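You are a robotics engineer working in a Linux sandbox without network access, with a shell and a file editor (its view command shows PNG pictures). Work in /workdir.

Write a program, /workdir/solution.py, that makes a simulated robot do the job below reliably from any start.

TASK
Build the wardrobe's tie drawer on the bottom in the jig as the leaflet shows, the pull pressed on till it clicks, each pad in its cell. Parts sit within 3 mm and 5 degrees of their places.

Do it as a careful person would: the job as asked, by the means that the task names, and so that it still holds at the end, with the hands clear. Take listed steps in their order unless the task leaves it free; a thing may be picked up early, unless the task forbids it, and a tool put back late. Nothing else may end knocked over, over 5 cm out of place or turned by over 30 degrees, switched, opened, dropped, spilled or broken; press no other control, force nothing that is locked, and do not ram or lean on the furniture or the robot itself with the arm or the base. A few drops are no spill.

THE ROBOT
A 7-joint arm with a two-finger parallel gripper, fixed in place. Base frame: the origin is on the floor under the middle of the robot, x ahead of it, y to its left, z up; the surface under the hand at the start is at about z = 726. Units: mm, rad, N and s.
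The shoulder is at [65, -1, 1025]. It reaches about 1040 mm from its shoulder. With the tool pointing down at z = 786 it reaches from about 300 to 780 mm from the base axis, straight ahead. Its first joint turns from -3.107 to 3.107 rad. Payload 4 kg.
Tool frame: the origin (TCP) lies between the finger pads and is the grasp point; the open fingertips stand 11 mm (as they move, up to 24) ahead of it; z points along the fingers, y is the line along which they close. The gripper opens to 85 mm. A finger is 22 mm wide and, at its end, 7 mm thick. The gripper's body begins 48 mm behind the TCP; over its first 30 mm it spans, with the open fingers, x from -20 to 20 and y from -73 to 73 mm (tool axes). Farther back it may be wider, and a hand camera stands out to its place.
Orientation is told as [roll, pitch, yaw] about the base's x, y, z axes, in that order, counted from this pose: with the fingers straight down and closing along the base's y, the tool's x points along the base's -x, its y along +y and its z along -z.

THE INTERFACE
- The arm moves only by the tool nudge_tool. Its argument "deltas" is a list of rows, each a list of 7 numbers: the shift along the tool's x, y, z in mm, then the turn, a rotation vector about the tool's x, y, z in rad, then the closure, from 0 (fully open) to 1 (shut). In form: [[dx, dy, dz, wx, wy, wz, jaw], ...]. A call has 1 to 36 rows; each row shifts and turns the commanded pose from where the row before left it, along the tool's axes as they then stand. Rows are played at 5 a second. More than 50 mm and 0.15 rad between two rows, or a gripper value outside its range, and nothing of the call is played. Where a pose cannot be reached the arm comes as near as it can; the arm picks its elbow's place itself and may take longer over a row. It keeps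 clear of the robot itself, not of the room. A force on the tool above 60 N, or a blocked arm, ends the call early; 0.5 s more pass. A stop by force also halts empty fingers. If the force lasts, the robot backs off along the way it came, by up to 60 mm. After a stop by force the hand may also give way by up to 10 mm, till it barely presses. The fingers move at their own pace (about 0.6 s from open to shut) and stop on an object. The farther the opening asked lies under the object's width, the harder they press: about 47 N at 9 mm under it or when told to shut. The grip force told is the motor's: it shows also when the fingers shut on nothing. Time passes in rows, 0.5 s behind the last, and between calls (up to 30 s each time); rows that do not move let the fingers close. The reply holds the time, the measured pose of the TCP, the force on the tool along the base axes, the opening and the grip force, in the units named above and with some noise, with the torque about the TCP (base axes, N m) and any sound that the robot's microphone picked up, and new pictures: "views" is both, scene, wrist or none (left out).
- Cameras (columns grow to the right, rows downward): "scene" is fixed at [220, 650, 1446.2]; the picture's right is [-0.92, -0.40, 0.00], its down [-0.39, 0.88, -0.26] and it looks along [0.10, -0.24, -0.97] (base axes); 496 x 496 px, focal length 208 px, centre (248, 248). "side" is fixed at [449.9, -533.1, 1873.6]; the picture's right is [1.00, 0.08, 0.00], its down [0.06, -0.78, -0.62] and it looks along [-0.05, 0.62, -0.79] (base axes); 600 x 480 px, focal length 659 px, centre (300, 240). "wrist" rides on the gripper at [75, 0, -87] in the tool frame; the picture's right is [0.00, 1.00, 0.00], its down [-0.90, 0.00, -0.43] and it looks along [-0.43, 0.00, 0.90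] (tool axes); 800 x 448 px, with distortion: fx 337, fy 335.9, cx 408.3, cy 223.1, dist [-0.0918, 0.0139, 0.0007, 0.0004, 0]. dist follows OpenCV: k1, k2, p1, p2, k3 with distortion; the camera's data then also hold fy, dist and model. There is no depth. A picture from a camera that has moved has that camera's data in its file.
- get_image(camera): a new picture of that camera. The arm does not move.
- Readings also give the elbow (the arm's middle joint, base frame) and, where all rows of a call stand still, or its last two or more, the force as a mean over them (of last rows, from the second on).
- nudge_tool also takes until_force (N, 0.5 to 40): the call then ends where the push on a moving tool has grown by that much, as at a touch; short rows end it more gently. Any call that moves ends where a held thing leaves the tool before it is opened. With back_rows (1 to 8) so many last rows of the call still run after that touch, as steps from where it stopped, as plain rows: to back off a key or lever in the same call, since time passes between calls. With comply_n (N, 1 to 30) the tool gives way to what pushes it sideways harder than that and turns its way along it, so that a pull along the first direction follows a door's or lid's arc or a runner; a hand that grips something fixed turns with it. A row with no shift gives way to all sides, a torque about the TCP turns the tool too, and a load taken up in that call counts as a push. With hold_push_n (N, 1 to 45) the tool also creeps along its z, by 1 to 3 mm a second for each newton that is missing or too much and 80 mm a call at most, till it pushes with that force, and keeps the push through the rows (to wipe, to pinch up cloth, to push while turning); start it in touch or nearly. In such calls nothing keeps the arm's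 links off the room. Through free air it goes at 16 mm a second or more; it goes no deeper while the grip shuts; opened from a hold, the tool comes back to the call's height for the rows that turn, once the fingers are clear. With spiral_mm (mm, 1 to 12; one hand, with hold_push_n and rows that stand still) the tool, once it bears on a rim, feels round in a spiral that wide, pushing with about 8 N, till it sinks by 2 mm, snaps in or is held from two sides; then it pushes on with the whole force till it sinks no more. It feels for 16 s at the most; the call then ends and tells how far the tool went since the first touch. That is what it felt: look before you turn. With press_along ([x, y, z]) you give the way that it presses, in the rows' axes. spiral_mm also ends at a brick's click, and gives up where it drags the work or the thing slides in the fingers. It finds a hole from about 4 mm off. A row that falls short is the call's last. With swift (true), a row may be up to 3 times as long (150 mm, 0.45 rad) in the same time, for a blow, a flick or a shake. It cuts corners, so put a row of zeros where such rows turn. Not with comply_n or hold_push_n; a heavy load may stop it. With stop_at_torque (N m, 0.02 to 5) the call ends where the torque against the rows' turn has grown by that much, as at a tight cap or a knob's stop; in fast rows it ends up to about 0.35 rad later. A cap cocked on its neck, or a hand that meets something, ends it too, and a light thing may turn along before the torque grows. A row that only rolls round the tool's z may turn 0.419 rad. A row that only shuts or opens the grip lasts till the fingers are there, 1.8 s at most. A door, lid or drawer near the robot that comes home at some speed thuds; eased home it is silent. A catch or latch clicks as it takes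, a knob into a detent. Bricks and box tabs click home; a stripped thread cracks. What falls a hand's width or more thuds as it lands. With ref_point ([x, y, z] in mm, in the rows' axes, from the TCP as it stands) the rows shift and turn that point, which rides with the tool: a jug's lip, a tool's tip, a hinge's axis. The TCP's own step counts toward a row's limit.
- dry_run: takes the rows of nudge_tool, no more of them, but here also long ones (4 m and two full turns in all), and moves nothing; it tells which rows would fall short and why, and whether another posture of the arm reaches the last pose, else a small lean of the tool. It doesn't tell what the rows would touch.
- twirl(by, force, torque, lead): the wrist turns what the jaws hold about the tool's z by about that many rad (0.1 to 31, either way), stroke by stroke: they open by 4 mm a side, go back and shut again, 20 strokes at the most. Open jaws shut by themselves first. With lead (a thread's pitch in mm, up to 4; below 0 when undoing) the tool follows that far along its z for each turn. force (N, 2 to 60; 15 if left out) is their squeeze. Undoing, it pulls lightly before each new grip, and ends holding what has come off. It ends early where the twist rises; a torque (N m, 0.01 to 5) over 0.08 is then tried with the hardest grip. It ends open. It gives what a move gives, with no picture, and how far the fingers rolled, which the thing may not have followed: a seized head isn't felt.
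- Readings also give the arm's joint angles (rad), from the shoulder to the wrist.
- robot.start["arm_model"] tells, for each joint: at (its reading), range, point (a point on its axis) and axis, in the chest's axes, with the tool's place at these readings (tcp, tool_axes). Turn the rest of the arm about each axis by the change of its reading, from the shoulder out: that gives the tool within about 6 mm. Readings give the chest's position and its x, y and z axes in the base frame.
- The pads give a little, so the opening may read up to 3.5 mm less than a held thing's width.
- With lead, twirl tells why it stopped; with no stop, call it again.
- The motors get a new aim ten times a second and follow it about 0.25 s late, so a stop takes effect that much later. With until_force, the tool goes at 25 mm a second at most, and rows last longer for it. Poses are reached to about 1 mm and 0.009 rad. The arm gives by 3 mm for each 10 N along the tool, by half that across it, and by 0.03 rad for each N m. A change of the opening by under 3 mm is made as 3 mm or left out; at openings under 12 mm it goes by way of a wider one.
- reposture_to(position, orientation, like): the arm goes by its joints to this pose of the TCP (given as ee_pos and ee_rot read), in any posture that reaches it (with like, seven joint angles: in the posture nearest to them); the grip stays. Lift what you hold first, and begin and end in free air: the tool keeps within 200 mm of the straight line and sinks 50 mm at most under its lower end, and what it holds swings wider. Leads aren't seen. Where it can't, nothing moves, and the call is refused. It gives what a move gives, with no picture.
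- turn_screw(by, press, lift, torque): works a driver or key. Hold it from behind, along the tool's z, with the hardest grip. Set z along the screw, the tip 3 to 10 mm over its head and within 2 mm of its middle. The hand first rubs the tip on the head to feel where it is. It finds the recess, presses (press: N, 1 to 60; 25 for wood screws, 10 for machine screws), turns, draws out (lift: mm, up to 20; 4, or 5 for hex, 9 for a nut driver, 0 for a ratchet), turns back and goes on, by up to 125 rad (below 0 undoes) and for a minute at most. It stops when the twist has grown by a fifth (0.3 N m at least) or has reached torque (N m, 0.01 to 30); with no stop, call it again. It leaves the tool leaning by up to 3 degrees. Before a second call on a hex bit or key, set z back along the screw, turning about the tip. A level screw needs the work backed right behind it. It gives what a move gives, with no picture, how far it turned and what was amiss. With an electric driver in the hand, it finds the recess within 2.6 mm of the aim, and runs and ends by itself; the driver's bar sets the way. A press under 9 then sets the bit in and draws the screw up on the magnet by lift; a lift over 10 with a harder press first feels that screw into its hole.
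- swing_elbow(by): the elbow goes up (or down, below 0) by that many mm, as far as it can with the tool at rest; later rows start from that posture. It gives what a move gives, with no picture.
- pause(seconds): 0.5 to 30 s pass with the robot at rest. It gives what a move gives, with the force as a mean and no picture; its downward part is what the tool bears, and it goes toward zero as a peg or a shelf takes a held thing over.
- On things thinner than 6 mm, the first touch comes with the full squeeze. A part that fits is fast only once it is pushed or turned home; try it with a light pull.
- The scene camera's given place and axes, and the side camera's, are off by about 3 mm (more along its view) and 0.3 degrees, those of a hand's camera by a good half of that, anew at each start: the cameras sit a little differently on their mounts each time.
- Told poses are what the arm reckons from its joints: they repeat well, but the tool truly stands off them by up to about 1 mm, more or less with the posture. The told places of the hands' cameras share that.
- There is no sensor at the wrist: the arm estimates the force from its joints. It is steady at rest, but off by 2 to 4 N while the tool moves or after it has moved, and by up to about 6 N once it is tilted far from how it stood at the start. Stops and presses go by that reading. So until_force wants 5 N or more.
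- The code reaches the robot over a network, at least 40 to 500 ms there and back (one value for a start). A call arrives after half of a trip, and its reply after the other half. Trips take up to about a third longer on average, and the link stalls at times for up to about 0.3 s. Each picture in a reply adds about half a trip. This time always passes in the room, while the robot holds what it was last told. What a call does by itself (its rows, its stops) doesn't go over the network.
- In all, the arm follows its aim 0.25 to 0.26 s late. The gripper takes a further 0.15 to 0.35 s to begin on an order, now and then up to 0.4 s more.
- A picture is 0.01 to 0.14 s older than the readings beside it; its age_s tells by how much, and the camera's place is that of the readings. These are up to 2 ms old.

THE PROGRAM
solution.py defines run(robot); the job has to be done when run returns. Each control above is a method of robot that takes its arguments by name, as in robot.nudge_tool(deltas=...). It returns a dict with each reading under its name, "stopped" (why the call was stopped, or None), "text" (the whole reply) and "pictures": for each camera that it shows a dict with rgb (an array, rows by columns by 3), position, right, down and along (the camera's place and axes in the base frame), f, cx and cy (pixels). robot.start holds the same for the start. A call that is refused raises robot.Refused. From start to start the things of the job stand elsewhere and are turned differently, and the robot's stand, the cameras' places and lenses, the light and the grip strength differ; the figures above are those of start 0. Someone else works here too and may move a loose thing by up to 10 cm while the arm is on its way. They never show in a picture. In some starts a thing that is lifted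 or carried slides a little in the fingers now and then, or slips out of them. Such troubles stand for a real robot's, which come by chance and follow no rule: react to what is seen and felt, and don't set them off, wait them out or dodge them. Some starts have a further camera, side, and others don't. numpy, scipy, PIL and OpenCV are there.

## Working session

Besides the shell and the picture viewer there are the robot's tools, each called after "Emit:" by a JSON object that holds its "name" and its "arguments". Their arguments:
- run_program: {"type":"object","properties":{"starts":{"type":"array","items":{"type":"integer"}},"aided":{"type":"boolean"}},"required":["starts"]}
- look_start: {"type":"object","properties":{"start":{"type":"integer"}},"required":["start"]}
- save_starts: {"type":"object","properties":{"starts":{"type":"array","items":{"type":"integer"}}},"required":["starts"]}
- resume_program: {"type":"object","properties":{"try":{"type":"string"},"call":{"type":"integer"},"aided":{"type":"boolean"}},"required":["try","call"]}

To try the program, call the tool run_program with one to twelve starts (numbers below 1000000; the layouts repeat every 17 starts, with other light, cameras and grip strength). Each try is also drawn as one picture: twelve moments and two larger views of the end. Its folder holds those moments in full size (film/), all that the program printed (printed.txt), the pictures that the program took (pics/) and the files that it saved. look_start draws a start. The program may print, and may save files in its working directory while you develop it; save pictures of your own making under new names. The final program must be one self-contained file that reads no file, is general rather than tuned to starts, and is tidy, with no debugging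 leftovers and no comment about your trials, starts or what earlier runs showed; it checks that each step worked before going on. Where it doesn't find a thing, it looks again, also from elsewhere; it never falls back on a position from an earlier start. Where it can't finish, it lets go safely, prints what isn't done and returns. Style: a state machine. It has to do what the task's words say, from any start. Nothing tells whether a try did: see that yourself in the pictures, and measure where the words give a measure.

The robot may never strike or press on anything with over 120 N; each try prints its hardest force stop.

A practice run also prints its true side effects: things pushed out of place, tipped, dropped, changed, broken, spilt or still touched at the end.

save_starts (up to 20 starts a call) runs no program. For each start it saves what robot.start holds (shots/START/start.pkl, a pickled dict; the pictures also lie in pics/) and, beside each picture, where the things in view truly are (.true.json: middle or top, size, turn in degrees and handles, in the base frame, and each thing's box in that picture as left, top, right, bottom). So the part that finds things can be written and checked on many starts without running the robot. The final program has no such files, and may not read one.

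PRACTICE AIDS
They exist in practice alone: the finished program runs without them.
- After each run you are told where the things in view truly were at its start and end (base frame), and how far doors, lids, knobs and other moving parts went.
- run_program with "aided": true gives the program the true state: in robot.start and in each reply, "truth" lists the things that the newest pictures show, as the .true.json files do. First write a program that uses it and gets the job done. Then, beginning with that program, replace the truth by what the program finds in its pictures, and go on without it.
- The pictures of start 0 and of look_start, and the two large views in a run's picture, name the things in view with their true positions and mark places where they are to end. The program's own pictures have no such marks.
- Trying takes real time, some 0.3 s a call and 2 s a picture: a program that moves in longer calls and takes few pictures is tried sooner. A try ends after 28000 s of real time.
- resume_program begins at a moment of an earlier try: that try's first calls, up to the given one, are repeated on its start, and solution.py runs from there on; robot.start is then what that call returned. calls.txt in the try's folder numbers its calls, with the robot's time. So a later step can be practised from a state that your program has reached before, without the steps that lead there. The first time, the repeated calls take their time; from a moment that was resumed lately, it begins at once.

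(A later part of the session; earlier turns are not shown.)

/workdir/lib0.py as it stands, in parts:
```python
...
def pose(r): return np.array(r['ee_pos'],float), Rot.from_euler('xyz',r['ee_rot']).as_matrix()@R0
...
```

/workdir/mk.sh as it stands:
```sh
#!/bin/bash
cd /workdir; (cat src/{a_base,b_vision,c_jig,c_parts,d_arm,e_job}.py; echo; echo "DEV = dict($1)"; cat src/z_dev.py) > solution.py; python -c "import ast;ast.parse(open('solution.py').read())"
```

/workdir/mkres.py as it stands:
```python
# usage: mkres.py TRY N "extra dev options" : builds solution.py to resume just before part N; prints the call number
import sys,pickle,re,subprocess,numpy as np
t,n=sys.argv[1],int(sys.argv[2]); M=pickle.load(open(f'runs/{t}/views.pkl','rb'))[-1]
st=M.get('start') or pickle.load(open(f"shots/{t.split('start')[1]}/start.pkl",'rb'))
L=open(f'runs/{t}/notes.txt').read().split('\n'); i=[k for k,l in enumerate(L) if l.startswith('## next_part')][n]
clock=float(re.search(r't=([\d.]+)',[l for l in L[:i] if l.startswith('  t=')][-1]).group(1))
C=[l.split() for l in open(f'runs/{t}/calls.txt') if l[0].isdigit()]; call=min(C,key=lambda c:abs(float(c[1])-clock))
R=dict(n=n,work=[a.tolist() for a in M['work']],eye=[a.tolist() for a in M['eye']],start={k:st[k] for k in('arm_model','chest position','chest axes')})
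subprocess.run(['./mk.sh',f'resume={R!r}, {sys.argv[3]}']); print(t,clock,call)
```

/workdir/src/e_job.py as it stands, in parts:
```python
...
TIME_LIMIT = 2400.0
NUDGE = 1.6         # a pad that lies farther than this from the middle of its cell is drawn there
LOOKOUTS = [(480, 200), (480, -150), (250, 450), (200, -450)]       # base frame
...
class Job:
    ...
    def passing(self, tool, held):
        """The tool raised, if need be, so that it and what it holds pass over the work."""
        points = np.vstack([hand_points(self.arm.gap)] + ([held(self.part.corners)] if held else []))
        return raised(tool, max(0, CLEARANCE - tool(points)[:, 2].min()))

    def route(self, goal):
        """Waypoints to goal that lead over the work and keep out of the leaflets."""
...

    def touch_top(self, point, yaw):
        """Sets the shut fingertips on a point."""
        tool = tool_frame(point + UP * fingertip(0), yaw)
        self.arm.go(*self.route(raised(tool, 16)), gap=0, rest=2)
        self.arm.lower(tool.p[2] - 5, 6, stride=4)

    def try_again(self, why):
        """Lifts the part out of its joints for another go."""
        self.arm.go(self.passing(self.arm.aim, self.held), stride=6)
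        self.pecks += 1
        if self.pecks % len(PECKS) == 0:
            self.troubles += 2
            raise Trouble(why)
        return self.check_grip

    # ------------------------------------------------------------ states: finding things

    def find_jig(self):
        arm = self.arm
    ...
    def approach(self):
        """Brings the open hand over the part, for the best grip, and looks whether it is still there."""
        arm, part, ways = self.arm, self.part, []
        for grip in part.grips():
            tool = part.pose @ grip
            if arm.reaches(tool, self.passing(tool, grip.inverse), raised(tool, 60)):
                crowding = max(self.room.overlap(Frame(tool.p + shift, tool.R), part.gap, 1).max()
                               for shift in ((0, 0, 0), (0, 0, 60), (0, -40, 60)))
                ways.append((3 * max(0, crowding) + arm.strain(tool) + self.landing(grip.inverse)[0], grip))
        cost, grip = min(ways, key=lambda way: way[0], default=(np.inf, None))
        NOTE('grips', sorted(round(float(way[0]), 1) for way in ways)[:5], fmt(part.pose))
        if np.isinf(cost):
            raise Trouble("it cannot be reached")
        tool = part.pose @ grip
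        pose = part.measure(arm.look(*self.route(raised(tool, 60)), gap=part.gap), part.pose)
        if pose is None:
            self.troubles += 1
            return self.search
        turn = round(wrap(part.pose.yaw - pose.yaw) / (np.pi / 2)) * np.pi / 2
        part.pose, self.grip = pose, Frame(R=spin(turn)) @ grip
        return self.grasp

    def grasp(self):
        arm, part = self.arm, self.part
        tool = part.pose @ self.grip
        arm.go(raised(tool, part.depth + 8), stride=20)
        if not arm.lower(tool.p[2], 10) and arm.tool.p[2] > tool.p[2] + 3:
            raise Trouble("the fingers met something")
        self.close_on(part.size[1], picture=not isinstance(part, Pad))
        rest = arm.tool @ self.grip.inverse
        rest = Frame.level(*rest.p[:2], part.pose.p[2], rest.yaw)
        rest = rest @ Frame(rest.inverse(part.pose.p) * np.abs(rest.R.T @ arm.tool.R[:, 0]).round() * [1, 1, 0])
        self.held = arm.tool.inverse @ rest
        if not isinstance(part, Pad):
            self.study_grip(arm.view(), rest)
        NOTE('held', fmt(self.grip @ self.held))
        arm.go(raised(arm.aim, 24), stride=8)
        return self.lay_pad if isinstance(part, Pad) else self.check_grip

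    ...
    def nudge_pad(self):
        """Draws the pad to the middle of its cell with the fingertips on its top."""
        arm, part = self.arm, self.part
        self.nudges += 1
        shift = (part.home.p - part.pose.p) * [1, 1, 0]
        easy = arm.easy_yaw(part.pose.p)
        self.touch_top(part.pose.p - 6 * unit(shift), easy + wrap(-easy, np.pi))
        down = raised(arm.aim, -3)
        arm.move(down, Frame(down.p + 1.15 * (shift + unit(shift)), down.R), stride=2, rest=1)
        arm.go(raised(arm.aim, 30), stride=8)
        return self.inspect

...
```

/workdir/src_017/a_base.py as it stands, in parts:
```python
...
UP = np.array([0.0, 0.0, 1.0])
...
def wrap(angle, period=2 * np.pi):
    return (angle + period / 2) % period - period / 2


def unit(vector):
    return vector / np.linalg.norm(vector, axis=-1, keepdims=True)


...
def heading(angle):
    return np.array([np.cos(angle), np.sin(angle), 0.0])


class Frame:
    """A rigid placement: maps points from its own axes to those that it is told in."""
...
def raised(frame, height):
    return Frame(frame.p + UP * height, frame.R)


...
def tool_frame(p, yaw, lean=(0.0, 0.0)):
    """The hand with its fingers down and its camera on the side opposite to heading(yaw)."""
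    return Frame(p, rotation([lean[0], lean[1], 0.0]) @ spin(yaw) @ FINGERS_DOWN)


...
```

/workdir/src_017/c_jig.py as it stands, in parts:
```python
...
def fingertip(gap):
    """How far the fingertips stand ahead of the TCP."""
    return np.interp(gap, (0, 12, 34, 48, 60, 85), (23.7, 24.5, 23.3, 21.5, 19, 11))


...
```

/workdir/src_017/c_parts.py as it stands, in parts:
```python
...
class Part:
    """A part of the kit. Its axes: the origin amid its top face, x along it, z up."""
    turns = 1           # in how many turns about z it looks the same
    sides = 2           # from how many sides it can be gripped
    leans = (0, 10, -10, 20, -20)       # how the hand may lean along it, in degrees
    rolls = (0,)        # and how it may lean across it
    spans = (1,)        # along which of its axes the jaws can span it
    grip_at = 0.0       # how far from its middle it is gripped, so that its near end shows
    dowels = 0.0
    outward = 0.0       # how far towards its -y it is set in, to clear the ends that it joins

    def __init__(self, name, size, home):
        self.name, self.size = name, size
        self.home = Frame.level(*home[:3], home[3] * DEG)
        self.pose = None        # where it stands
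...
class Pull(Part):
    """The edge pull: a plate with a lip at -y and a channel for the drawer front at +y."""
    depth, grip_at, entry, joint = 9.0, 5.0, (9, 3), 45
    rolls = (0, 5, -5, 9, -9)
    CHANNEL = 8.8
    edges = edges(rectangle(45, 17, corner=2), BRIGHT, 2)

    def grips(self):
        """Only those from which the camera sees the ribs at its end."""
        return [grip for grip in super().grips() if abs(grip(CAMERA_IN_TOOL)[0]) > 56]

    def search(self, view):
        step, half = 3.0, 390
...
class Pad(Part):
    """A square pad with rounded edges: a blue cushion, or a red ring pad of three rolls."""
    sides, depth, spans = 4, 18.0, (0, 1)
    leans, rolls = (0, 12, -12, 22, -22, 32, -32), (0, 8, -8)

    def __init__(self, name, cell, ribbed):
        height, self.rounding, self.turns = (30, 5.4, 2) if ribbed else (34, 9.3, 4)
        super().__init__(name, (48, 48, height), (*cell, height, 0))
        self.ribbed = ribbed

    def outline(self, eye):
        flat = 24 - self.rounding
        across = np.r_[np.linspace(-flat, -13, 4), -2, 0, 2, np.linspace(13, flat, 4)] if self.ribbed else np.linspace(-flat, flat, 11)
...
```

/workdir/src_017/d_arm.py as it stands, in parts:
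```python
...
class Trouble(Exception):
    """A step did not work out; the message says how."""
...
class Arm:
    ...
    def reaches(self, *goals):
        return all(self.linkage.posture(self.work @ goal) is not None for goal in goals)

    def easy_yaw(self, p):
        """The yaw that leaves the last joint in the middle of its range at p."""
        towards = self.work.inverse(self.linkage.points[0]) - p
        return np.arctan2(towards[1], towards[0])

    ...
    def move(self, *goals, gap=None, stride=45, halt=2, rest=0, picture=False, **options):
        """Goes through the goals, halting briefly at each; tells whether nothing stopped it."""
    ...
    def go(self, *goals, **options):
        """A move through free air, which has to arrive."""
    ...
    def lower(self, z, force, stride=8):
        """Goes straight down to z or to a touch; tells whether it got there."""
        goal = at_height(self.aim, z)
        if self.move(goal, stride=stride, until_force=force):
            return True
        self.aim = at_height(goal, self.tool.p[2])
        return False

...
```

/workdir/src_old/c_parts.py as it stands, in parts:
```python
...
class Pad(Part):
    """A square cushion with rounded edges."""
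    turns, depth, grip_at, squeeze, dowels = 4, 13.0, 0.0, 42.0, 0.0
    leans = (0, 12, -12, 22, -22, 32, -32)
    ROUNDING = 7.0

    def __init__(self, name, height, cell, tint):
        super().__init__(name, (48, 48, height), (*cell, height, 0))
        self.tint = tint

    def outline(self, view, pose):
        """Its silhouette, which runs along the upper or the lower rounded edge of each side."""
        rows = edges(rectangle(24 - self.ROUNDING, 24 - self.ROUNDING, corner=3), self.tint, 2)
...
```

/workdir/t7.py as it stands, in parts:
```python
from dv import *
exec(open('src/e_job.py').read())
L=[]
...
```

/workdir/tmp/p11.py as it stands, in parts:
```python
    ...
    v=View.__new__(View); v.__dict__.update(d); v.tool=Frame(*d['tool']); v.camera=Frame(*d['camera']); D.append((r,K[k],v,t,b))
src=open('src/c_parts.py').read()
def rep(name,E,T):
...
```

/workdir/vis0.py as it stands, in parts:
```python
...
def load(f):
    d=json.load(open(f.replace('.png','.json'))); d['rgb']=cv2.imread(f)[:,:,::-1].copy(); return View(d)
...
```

View /workdir/tmp/m.png

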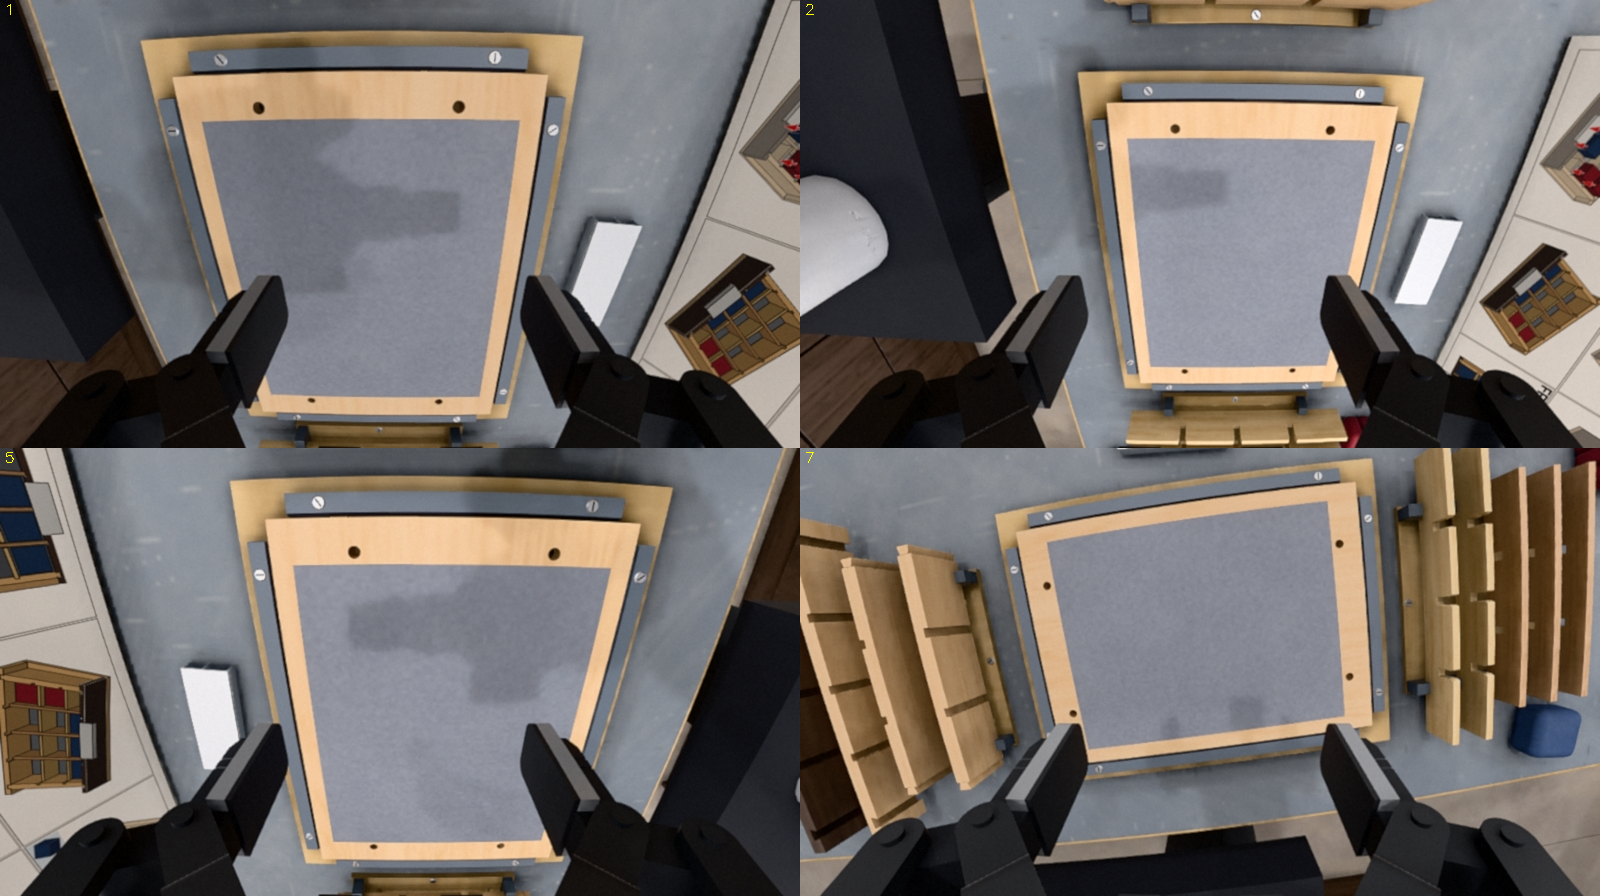

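```bash
cd /workdir && python - <<'E'
s=open('src/c_parts.py').read()
s=s.replace("    depth, grip_at, entry, joint = 9.0, 5.0, (9, 3), 45\n    rolls = (0, 5, -5, 9, -9)\n","    depth, grip_at, entry, joint = 10.5, 5.0, (9, 3), 45\n")
s=s.replace("    rolls = (0,)        # and how it may lean across it\n","    rolls = (0, 4, -4, 8, -8)           # and how it may lean across it\n")
s=s.replace("    leans, rolls = (0, 12, -12, 22, -22, 32, -32), (0, 8, -8)\n","    leans = (0, 12, -12, 22, -22, 32, -32)\n")
open('src/c_parts.py','w').write(s)
s=open('src/e_job.py').read()
s=s.replace("NUDGE = 1.6 ","NUDGE = 1.8 ")
s=s.replace('''    def touch_top(self, point, yaw):
        """Sets the shut fingertips on a point."""
        tool = tool_frame(point + UP * fingertip(0), yaw)
        self.arm.go(*self.route(raised(tool, 16)), gap=0, rest=2)
        self.arm.lower(tool.p[2] - 5, 6, stride=4)
''','''    def touch_top(self, point, yaw):
        """Sets the shut fingertips on a point, with the hand leaning if it has to."""
        for lean in np.radians((0, 15, 30)):
            R = tool_frame(point, yaw, heading(self.arm.easy_yaw(point) + np.pi / 2) * lean).R
            tool = Frame(point - R[:, 2] * fingertip(0) + UP * 11 * np.sin(lean), R)
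            if self.arm.reaches(tool, self.passing(tool, None)):
                self.arm.go(*self.route(raised(tool, 16)), gap=0, rest=2)
                self.arm.lower(tool.p[2] - 5, 6, stride=4)
                return
        raise Trouble("it cannot be reached")

    def drag(self, point, shift, yaw):
        """Draws a thing along by the fingertips on its top."""
        self.touch_top(point, yaw)
        down = raised(self.arm.aim, -3)
        self.arm.move(down, Frame(down.p + shift, down.R), stride=3, rest=1)
        self.arm.go(raised(self.arm.aim, 30), stride=8)
''')
s=s.replace('''        self.touch_top(part.pose.p - 6 * unit(shift), easy + wrap(-easy, np.pi))
        down = raised(arm.aim, -3)
        arm.move(down, Frame(down.p + 1.15 * (shift + unit(shift)), down.R), stride=2, rest=1)
        arm.go(raised(arm.aim, 30), stride=8)
''','''        self.drag(part.pose.p - 6 * unit(shift), 1.1 * shift, easy + wrap(-easy, np.pi))
''')
s=s.replace('''        if np.isinf(cost):
            raise Trouble("it cannot be reached")
        tool = part.pose @ grip
''','''        if np.isinf(cost):
            return self.draw_nearer
        tool = part.pose @ grip
''')
s=s.replace('''    def grasp(self):
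''','''    def draw_nearer(self):
        """Draws a low part that lies too far off for a good grip towards the robot."""
        part, yaw = self.part, self.arm.easy_yaw(self.part.pose.p)
        if isinstance(part, Panel):
            raise Trouble("it cannot be reached")
        self.troubles += 1
        self.drag(part.pose.p, 25 * heading(yaw), yaw)
        return self.search

    def grasp(self):
''')
open('src/e_job.py','w').write(s)
E
grep -n "^## next_part" runs/017_start50/notes.txt | tail -2; python mkres.py 017_start50 9 "until=10"; awk '$2>421 && $2<424' runs/017_start50/calls.txt
```

```text
538:## next_part right short divider
613:## next_part pull
017_start50 385.8 ['271', '385.8', 's', 'nudge_tool']
285 421.3 s nudge_tool
286 422.1 s nudge_tool
287 423.0 s nudge_tool
```

Emit:
{"name": "resume_program", "arguments": {"try": "017_start50", "call": 271, "aided": true}}

```text
start 50: the program ran to its end; ended at 440 s after 34 calls; force stops 0; side effects: none; picture: runs/018_start50/film.png
truly, at the start (base frame, mm): drawer side middle [180.0, 619.0, 755.0], turned -45.0 degrees; drawer side middle [145.0, 654.0, 755.0], turned 135.0 degrees; beech drawer back middle [5.0, 786.0, 744.0], turned 72.0 degrees; walnut drawer front middle [74.0, 725.0, 765.0], turned -135.0 degrees; long divider middle [463.0, 336.0, 753.0], turned 45.0 degrees; long divider middle [484.0, 315.0, 753.0], turned 45.0 degrees; short divider middle [506.0, 293.0, 753.0], turned 45.0 degrees; short divider middle [527.0, 272.0, 753.0], turned 45.0 degrees; short divider middle [548.0, 251.0, 753.0], turned 45.0 degrees; watch cushion middle [685.0, 308.0, 737.0], turned -60.0 degrees; watch cushion middle [643.0, 221.0, 737.0], turned 124.0 degrees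; watch cushion middle [643.0, 420.0, 737.0], turned -136.0 degrees; ring pad middle [576.0, 160.0, 735.0], turned -138.0 degrees; ring pad middle [313.0, 248.0, 735.0], turned 155.0 degrees; edge pull middle [393.0, 675.0, 725.0], turned -21.0 degrees; drawer bottom middle [325.0, 474.0, 736.0], turned -45.0 degrees
truly, at the end (base frame, mm): drawer side middle [241.0, 559.0, 761.0], turned -45.0 degrees; drawer side middle [411.0, 389.0, 761.0], turned 135.0 degrees; beech drawer back middle [394.0, 542.0, 765.0], turned 135.0 degrees; walnut drawer front middle [258.0, 406.0, 771.0], turned -45.0 degrees; long divider middle [304.0, 451.0, 759.0], turned 135.0 degrees; long divider middle [348.0, 495.0, 759.0], turned 135.0 degrees; short divider middle [284.0, 515.0, 759.0], turned 45.0 degrees; short divider middle [326.0, 474.0, 759.0], turned 45.0 degrees; short divider middle [367.0, 432.0, 759.0], turned 45.0 degrees; watch cushion middle [685.0, 308.0, 737.0], turned -60.0 degrees; watch cushion middle [643.0, 221.0, 737.0], turned 124.0 degrees; watch cushion middle [643.0, 420.0, 737.0], turned -136.0 degrees; ring pad middle [576.0, 160.0, 735.0], turned -138.0 degrees; ring pad middle [313.0, 248.0, 735.0], turned 155.0 degrees; edge pull middle [252.0, 399.0, 796.0], turned -45.0 degrees; drawer bottom middle [325.0, 474.0, 736.0], turned -45.0 degrees
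stop until
```

Emit:
{"name": "resume_program", "arguments": {"try": "017_start50", "call": 285, "aided": true}}

```text
start 50: the program ran to its end; ended at 495 s after 42 calls; force stops 0; side effects: none; picture: runs/019_start50/film.png
truly, at the start (base frame, mm): drawer side middle [180.0, 619.0, 755.0], turned -45.0 degrees; drawer side middle [145.0, 654.0, 755.0], turned 135.0 degrees; beech drawer back middle [5.0, 786.0, 744.0], turned 72.0 degrees; walnut drawer front middle [74.0, 725.0, 765.0], turned -135.0 degrees; long divider middle [463.0, 336.0, 753.0], turned 45.0 degrees; long divider middle [484.0, 315.0, 753.0], turned 45.0 degrees; short divider middle [506.0, 293.0, 753.0], turned 45.0 degrees; short divider middle [527.0, 272.0, 753.0], turned 45.0 degrees; short divider middle [548.0, 251.0, 753.0], turned 45.0 degrees; watch cushion middle [685.0, 308.0, 737.0], turned -60.0 degrees; watch cushion middle [643.0, 221.0, 737.0], turned 124.0 degrees; watch cushion middle [643.0, 420.0, 737.0], turned -136.0 degrees; ring pad middle [576.0, 160.0, 735.0], turned -138.0 degrees; ring pad middle [313.0, 248.0, 735.0], turned 155.0 degrees; edge pull middle [393.0, 675.0, 725.0], turned -21.0 degrees; drawer bottom middle [325.0, 474.0, 736.0], turned -45.0 degrees
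truly, at the end (base frame, mm): drawer side middle [241.0, 559.0, 761.0], turned -45.0 degrees; drawer side middle [411.0, 389.0, 761.0], turned 135.0 degrees; beech drawer back middle [394.0, 542.0, 765.0], turned 135.0 degrees; walnut drawer front middle [258.0, 406.0, 771.0], turned -45.0 degrees; long divider middle [304.0, 451.0, 759.0], turned 135.0 degrees; long divider middle [348.0, 495.0, 759.0], turned 135.0 degrees; short divider middle [284.0, 515.0, 759.0], turned 45.0 degrees; short divider middle [325.0, 474.0, 759.0], turned 45.0 degrees; short divider middle [367.0, 432.0, 759.0], turned 45.0 degrees; watch cushion middle [685.0, 308.0, 737.0], turned -60.0 degrees; watch cushion middle [643.0, 221.0, 737.0], turned 124.0 degrees; watch cushion middle [643.0, 420.0, 737.0], turned -136.0 degrees; ring pad middle [576.0, 160.0, 735.0], turned -138.0 degrees; ring pad middle [313.0, 248.0, 735.0], turned 155.0 degrees; edge pull middle [252.0, 399.0, 796.0], turned -45.0 degrees; drawer bottom middle [325.0, 474.0, 736.0], turned -45.0 degrees
stop until
```

```bash
cd /workdir; for r in 018 019; do grep -E "^(##|grips|measure|TROUBLE|SEATED|SITS|held)" runs/${r}_start50/notes.txt | cut -c1-120 | tr '\n' ';'; echo; echo; done; grep -A6 "## draw_nearer" runs/019_start50/notes.txt | cut -c1-170
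```

```text
## next_part pull;## search pull;measure (-0.49 0.97 -0.17 | 0.00 -0.00 -1.25) [1. 1.];## approach pull;grips [37.8, 39.3, 41.0, 42.8, 52.8] (-94.12 191.16 -10.17 | 0.00 -0.00 23.75);measure (0.00 -0.14 0.20 | -0.00 -0.00 0.05) [1. 1.];## grasp pull;held (-2.02 -0.63 -0.33 | -0.00 0.17 0.24);## check_grip pull;## enter pull;## press_pull pull;SEATED (-0.31 0.18 1.27 | 0.08 -0.06 0.01) False;## inspect pull;SITS [ 0.53  0.55 -0.02] 0.1;## next_part left watch cushion;

## next_part pull;## search pull;measure (1.01 1.04 -0.00 | 0.00 -0.00 -2.28) [1. 1.];## approach pull;grips [] (-100.79 208.46 -10.00 | 0.00 -0.00 22.72);## draw_nearer pull;## search pull;measure (1.41 0.91 -0.16 | 0.00 -0.00 -2.52) [1. 1.];## approach pull;grips [37.6, 39.3, 40.9, 41.1, 42.5] (-93.45 186.33 -10.16 | 0.00 -0.00 22.48);measure (-0.03 0.02 0.63 | -0.00 -0.00 -0.04) [1. 1.];## grasp pull;held (-0.07 -0.72 0.67 | -0.00 -0.11 -0.04);## check_grip pull;## enter pull;## press_pull pull;SEATED (-0.60 0.09 1.74 | 0.02 -0.00 -0.08) False;## inspect pull;SITS [ 0.44  0.25 -0.02] 0.0;## next_part left watch cushion;

## draw_nearer pull
  t=432.9 [-99.  202.5  31.7] yaw -71.2 [14.1  5. ] off [-0.2 -0.2 -0. ] F [1. 1. 0.] M [-0.17  0.13  0.28] op 0.0 37.2  
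  t=435.0 [-99.4 203.   15.2] yaw -71.2 [13.9  4.9] off [-0.5  0.3  4.5] F [ 1. -1.  2.] M [ 0.01 -0.06  0.14] op 0.0 37.4 {'until_force': 6} stopped in row 6: the force 
  t=438.1 [-91.5 180.2  14.8] yaw -71.1 [14.3  5.1] off [-0.6  1.3  2.6] F [1. 1. 4.] M [-0.22  0.06  0.24] op 0.0 36.9  
  t=439.5 [-90.8 178.8  41.3] yaw -71.2 [14.  5.] off [ 0.  -0.2 -0.9] F [ 0.  1. -0.] M [-0.01  0.14  0.08] op 0.0 37.9  
## search pull
  t=440.8 [-90.6 179.  157.9] yaw -71.1 [23.5  8.4] off [ 0.2  0.1 -0.5] F [1. 1. 0.] M [-0.01 -0.25  0.16] op 84.9 0.1  
```

```bash
cd /workdir && ./mk.sh "drop={'one':[0,1,2,3,4,5,6,7,8]}, stop=('Panel',), until=9" && python - <<'E'
import pickle
m=pickle.load(open('runs/017_start55/views.pkl','rb'))[36]
for t in m['truth'][:3]: print(t)
E
```

```text
{'name': 'drawer side', 'centre': [276.0, 453.0, 761.0], 'size': [12.0, 192.0, 55.0], 'yaw': -45.0, 'tilt': 0, 'foot_top_z': [734.0, 789.0]}
{'name': 'drawer side', 'centre': [446.0, 283.0, 761.0], 'size': [12.0, 192.0, 55.0], 'yaw': 135.0, 'tilt': 0, 'foot_top_z': [734.0, 789.0]}
{'name': 'beech drawer back', 'centre': [428.0, 436.0, 765.0], 'size': [276.0, 12.0, 48.0], 'yaw': 135.0, 'tilt': 0, 'foot_top_z': [741.0, 789.0]}
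```

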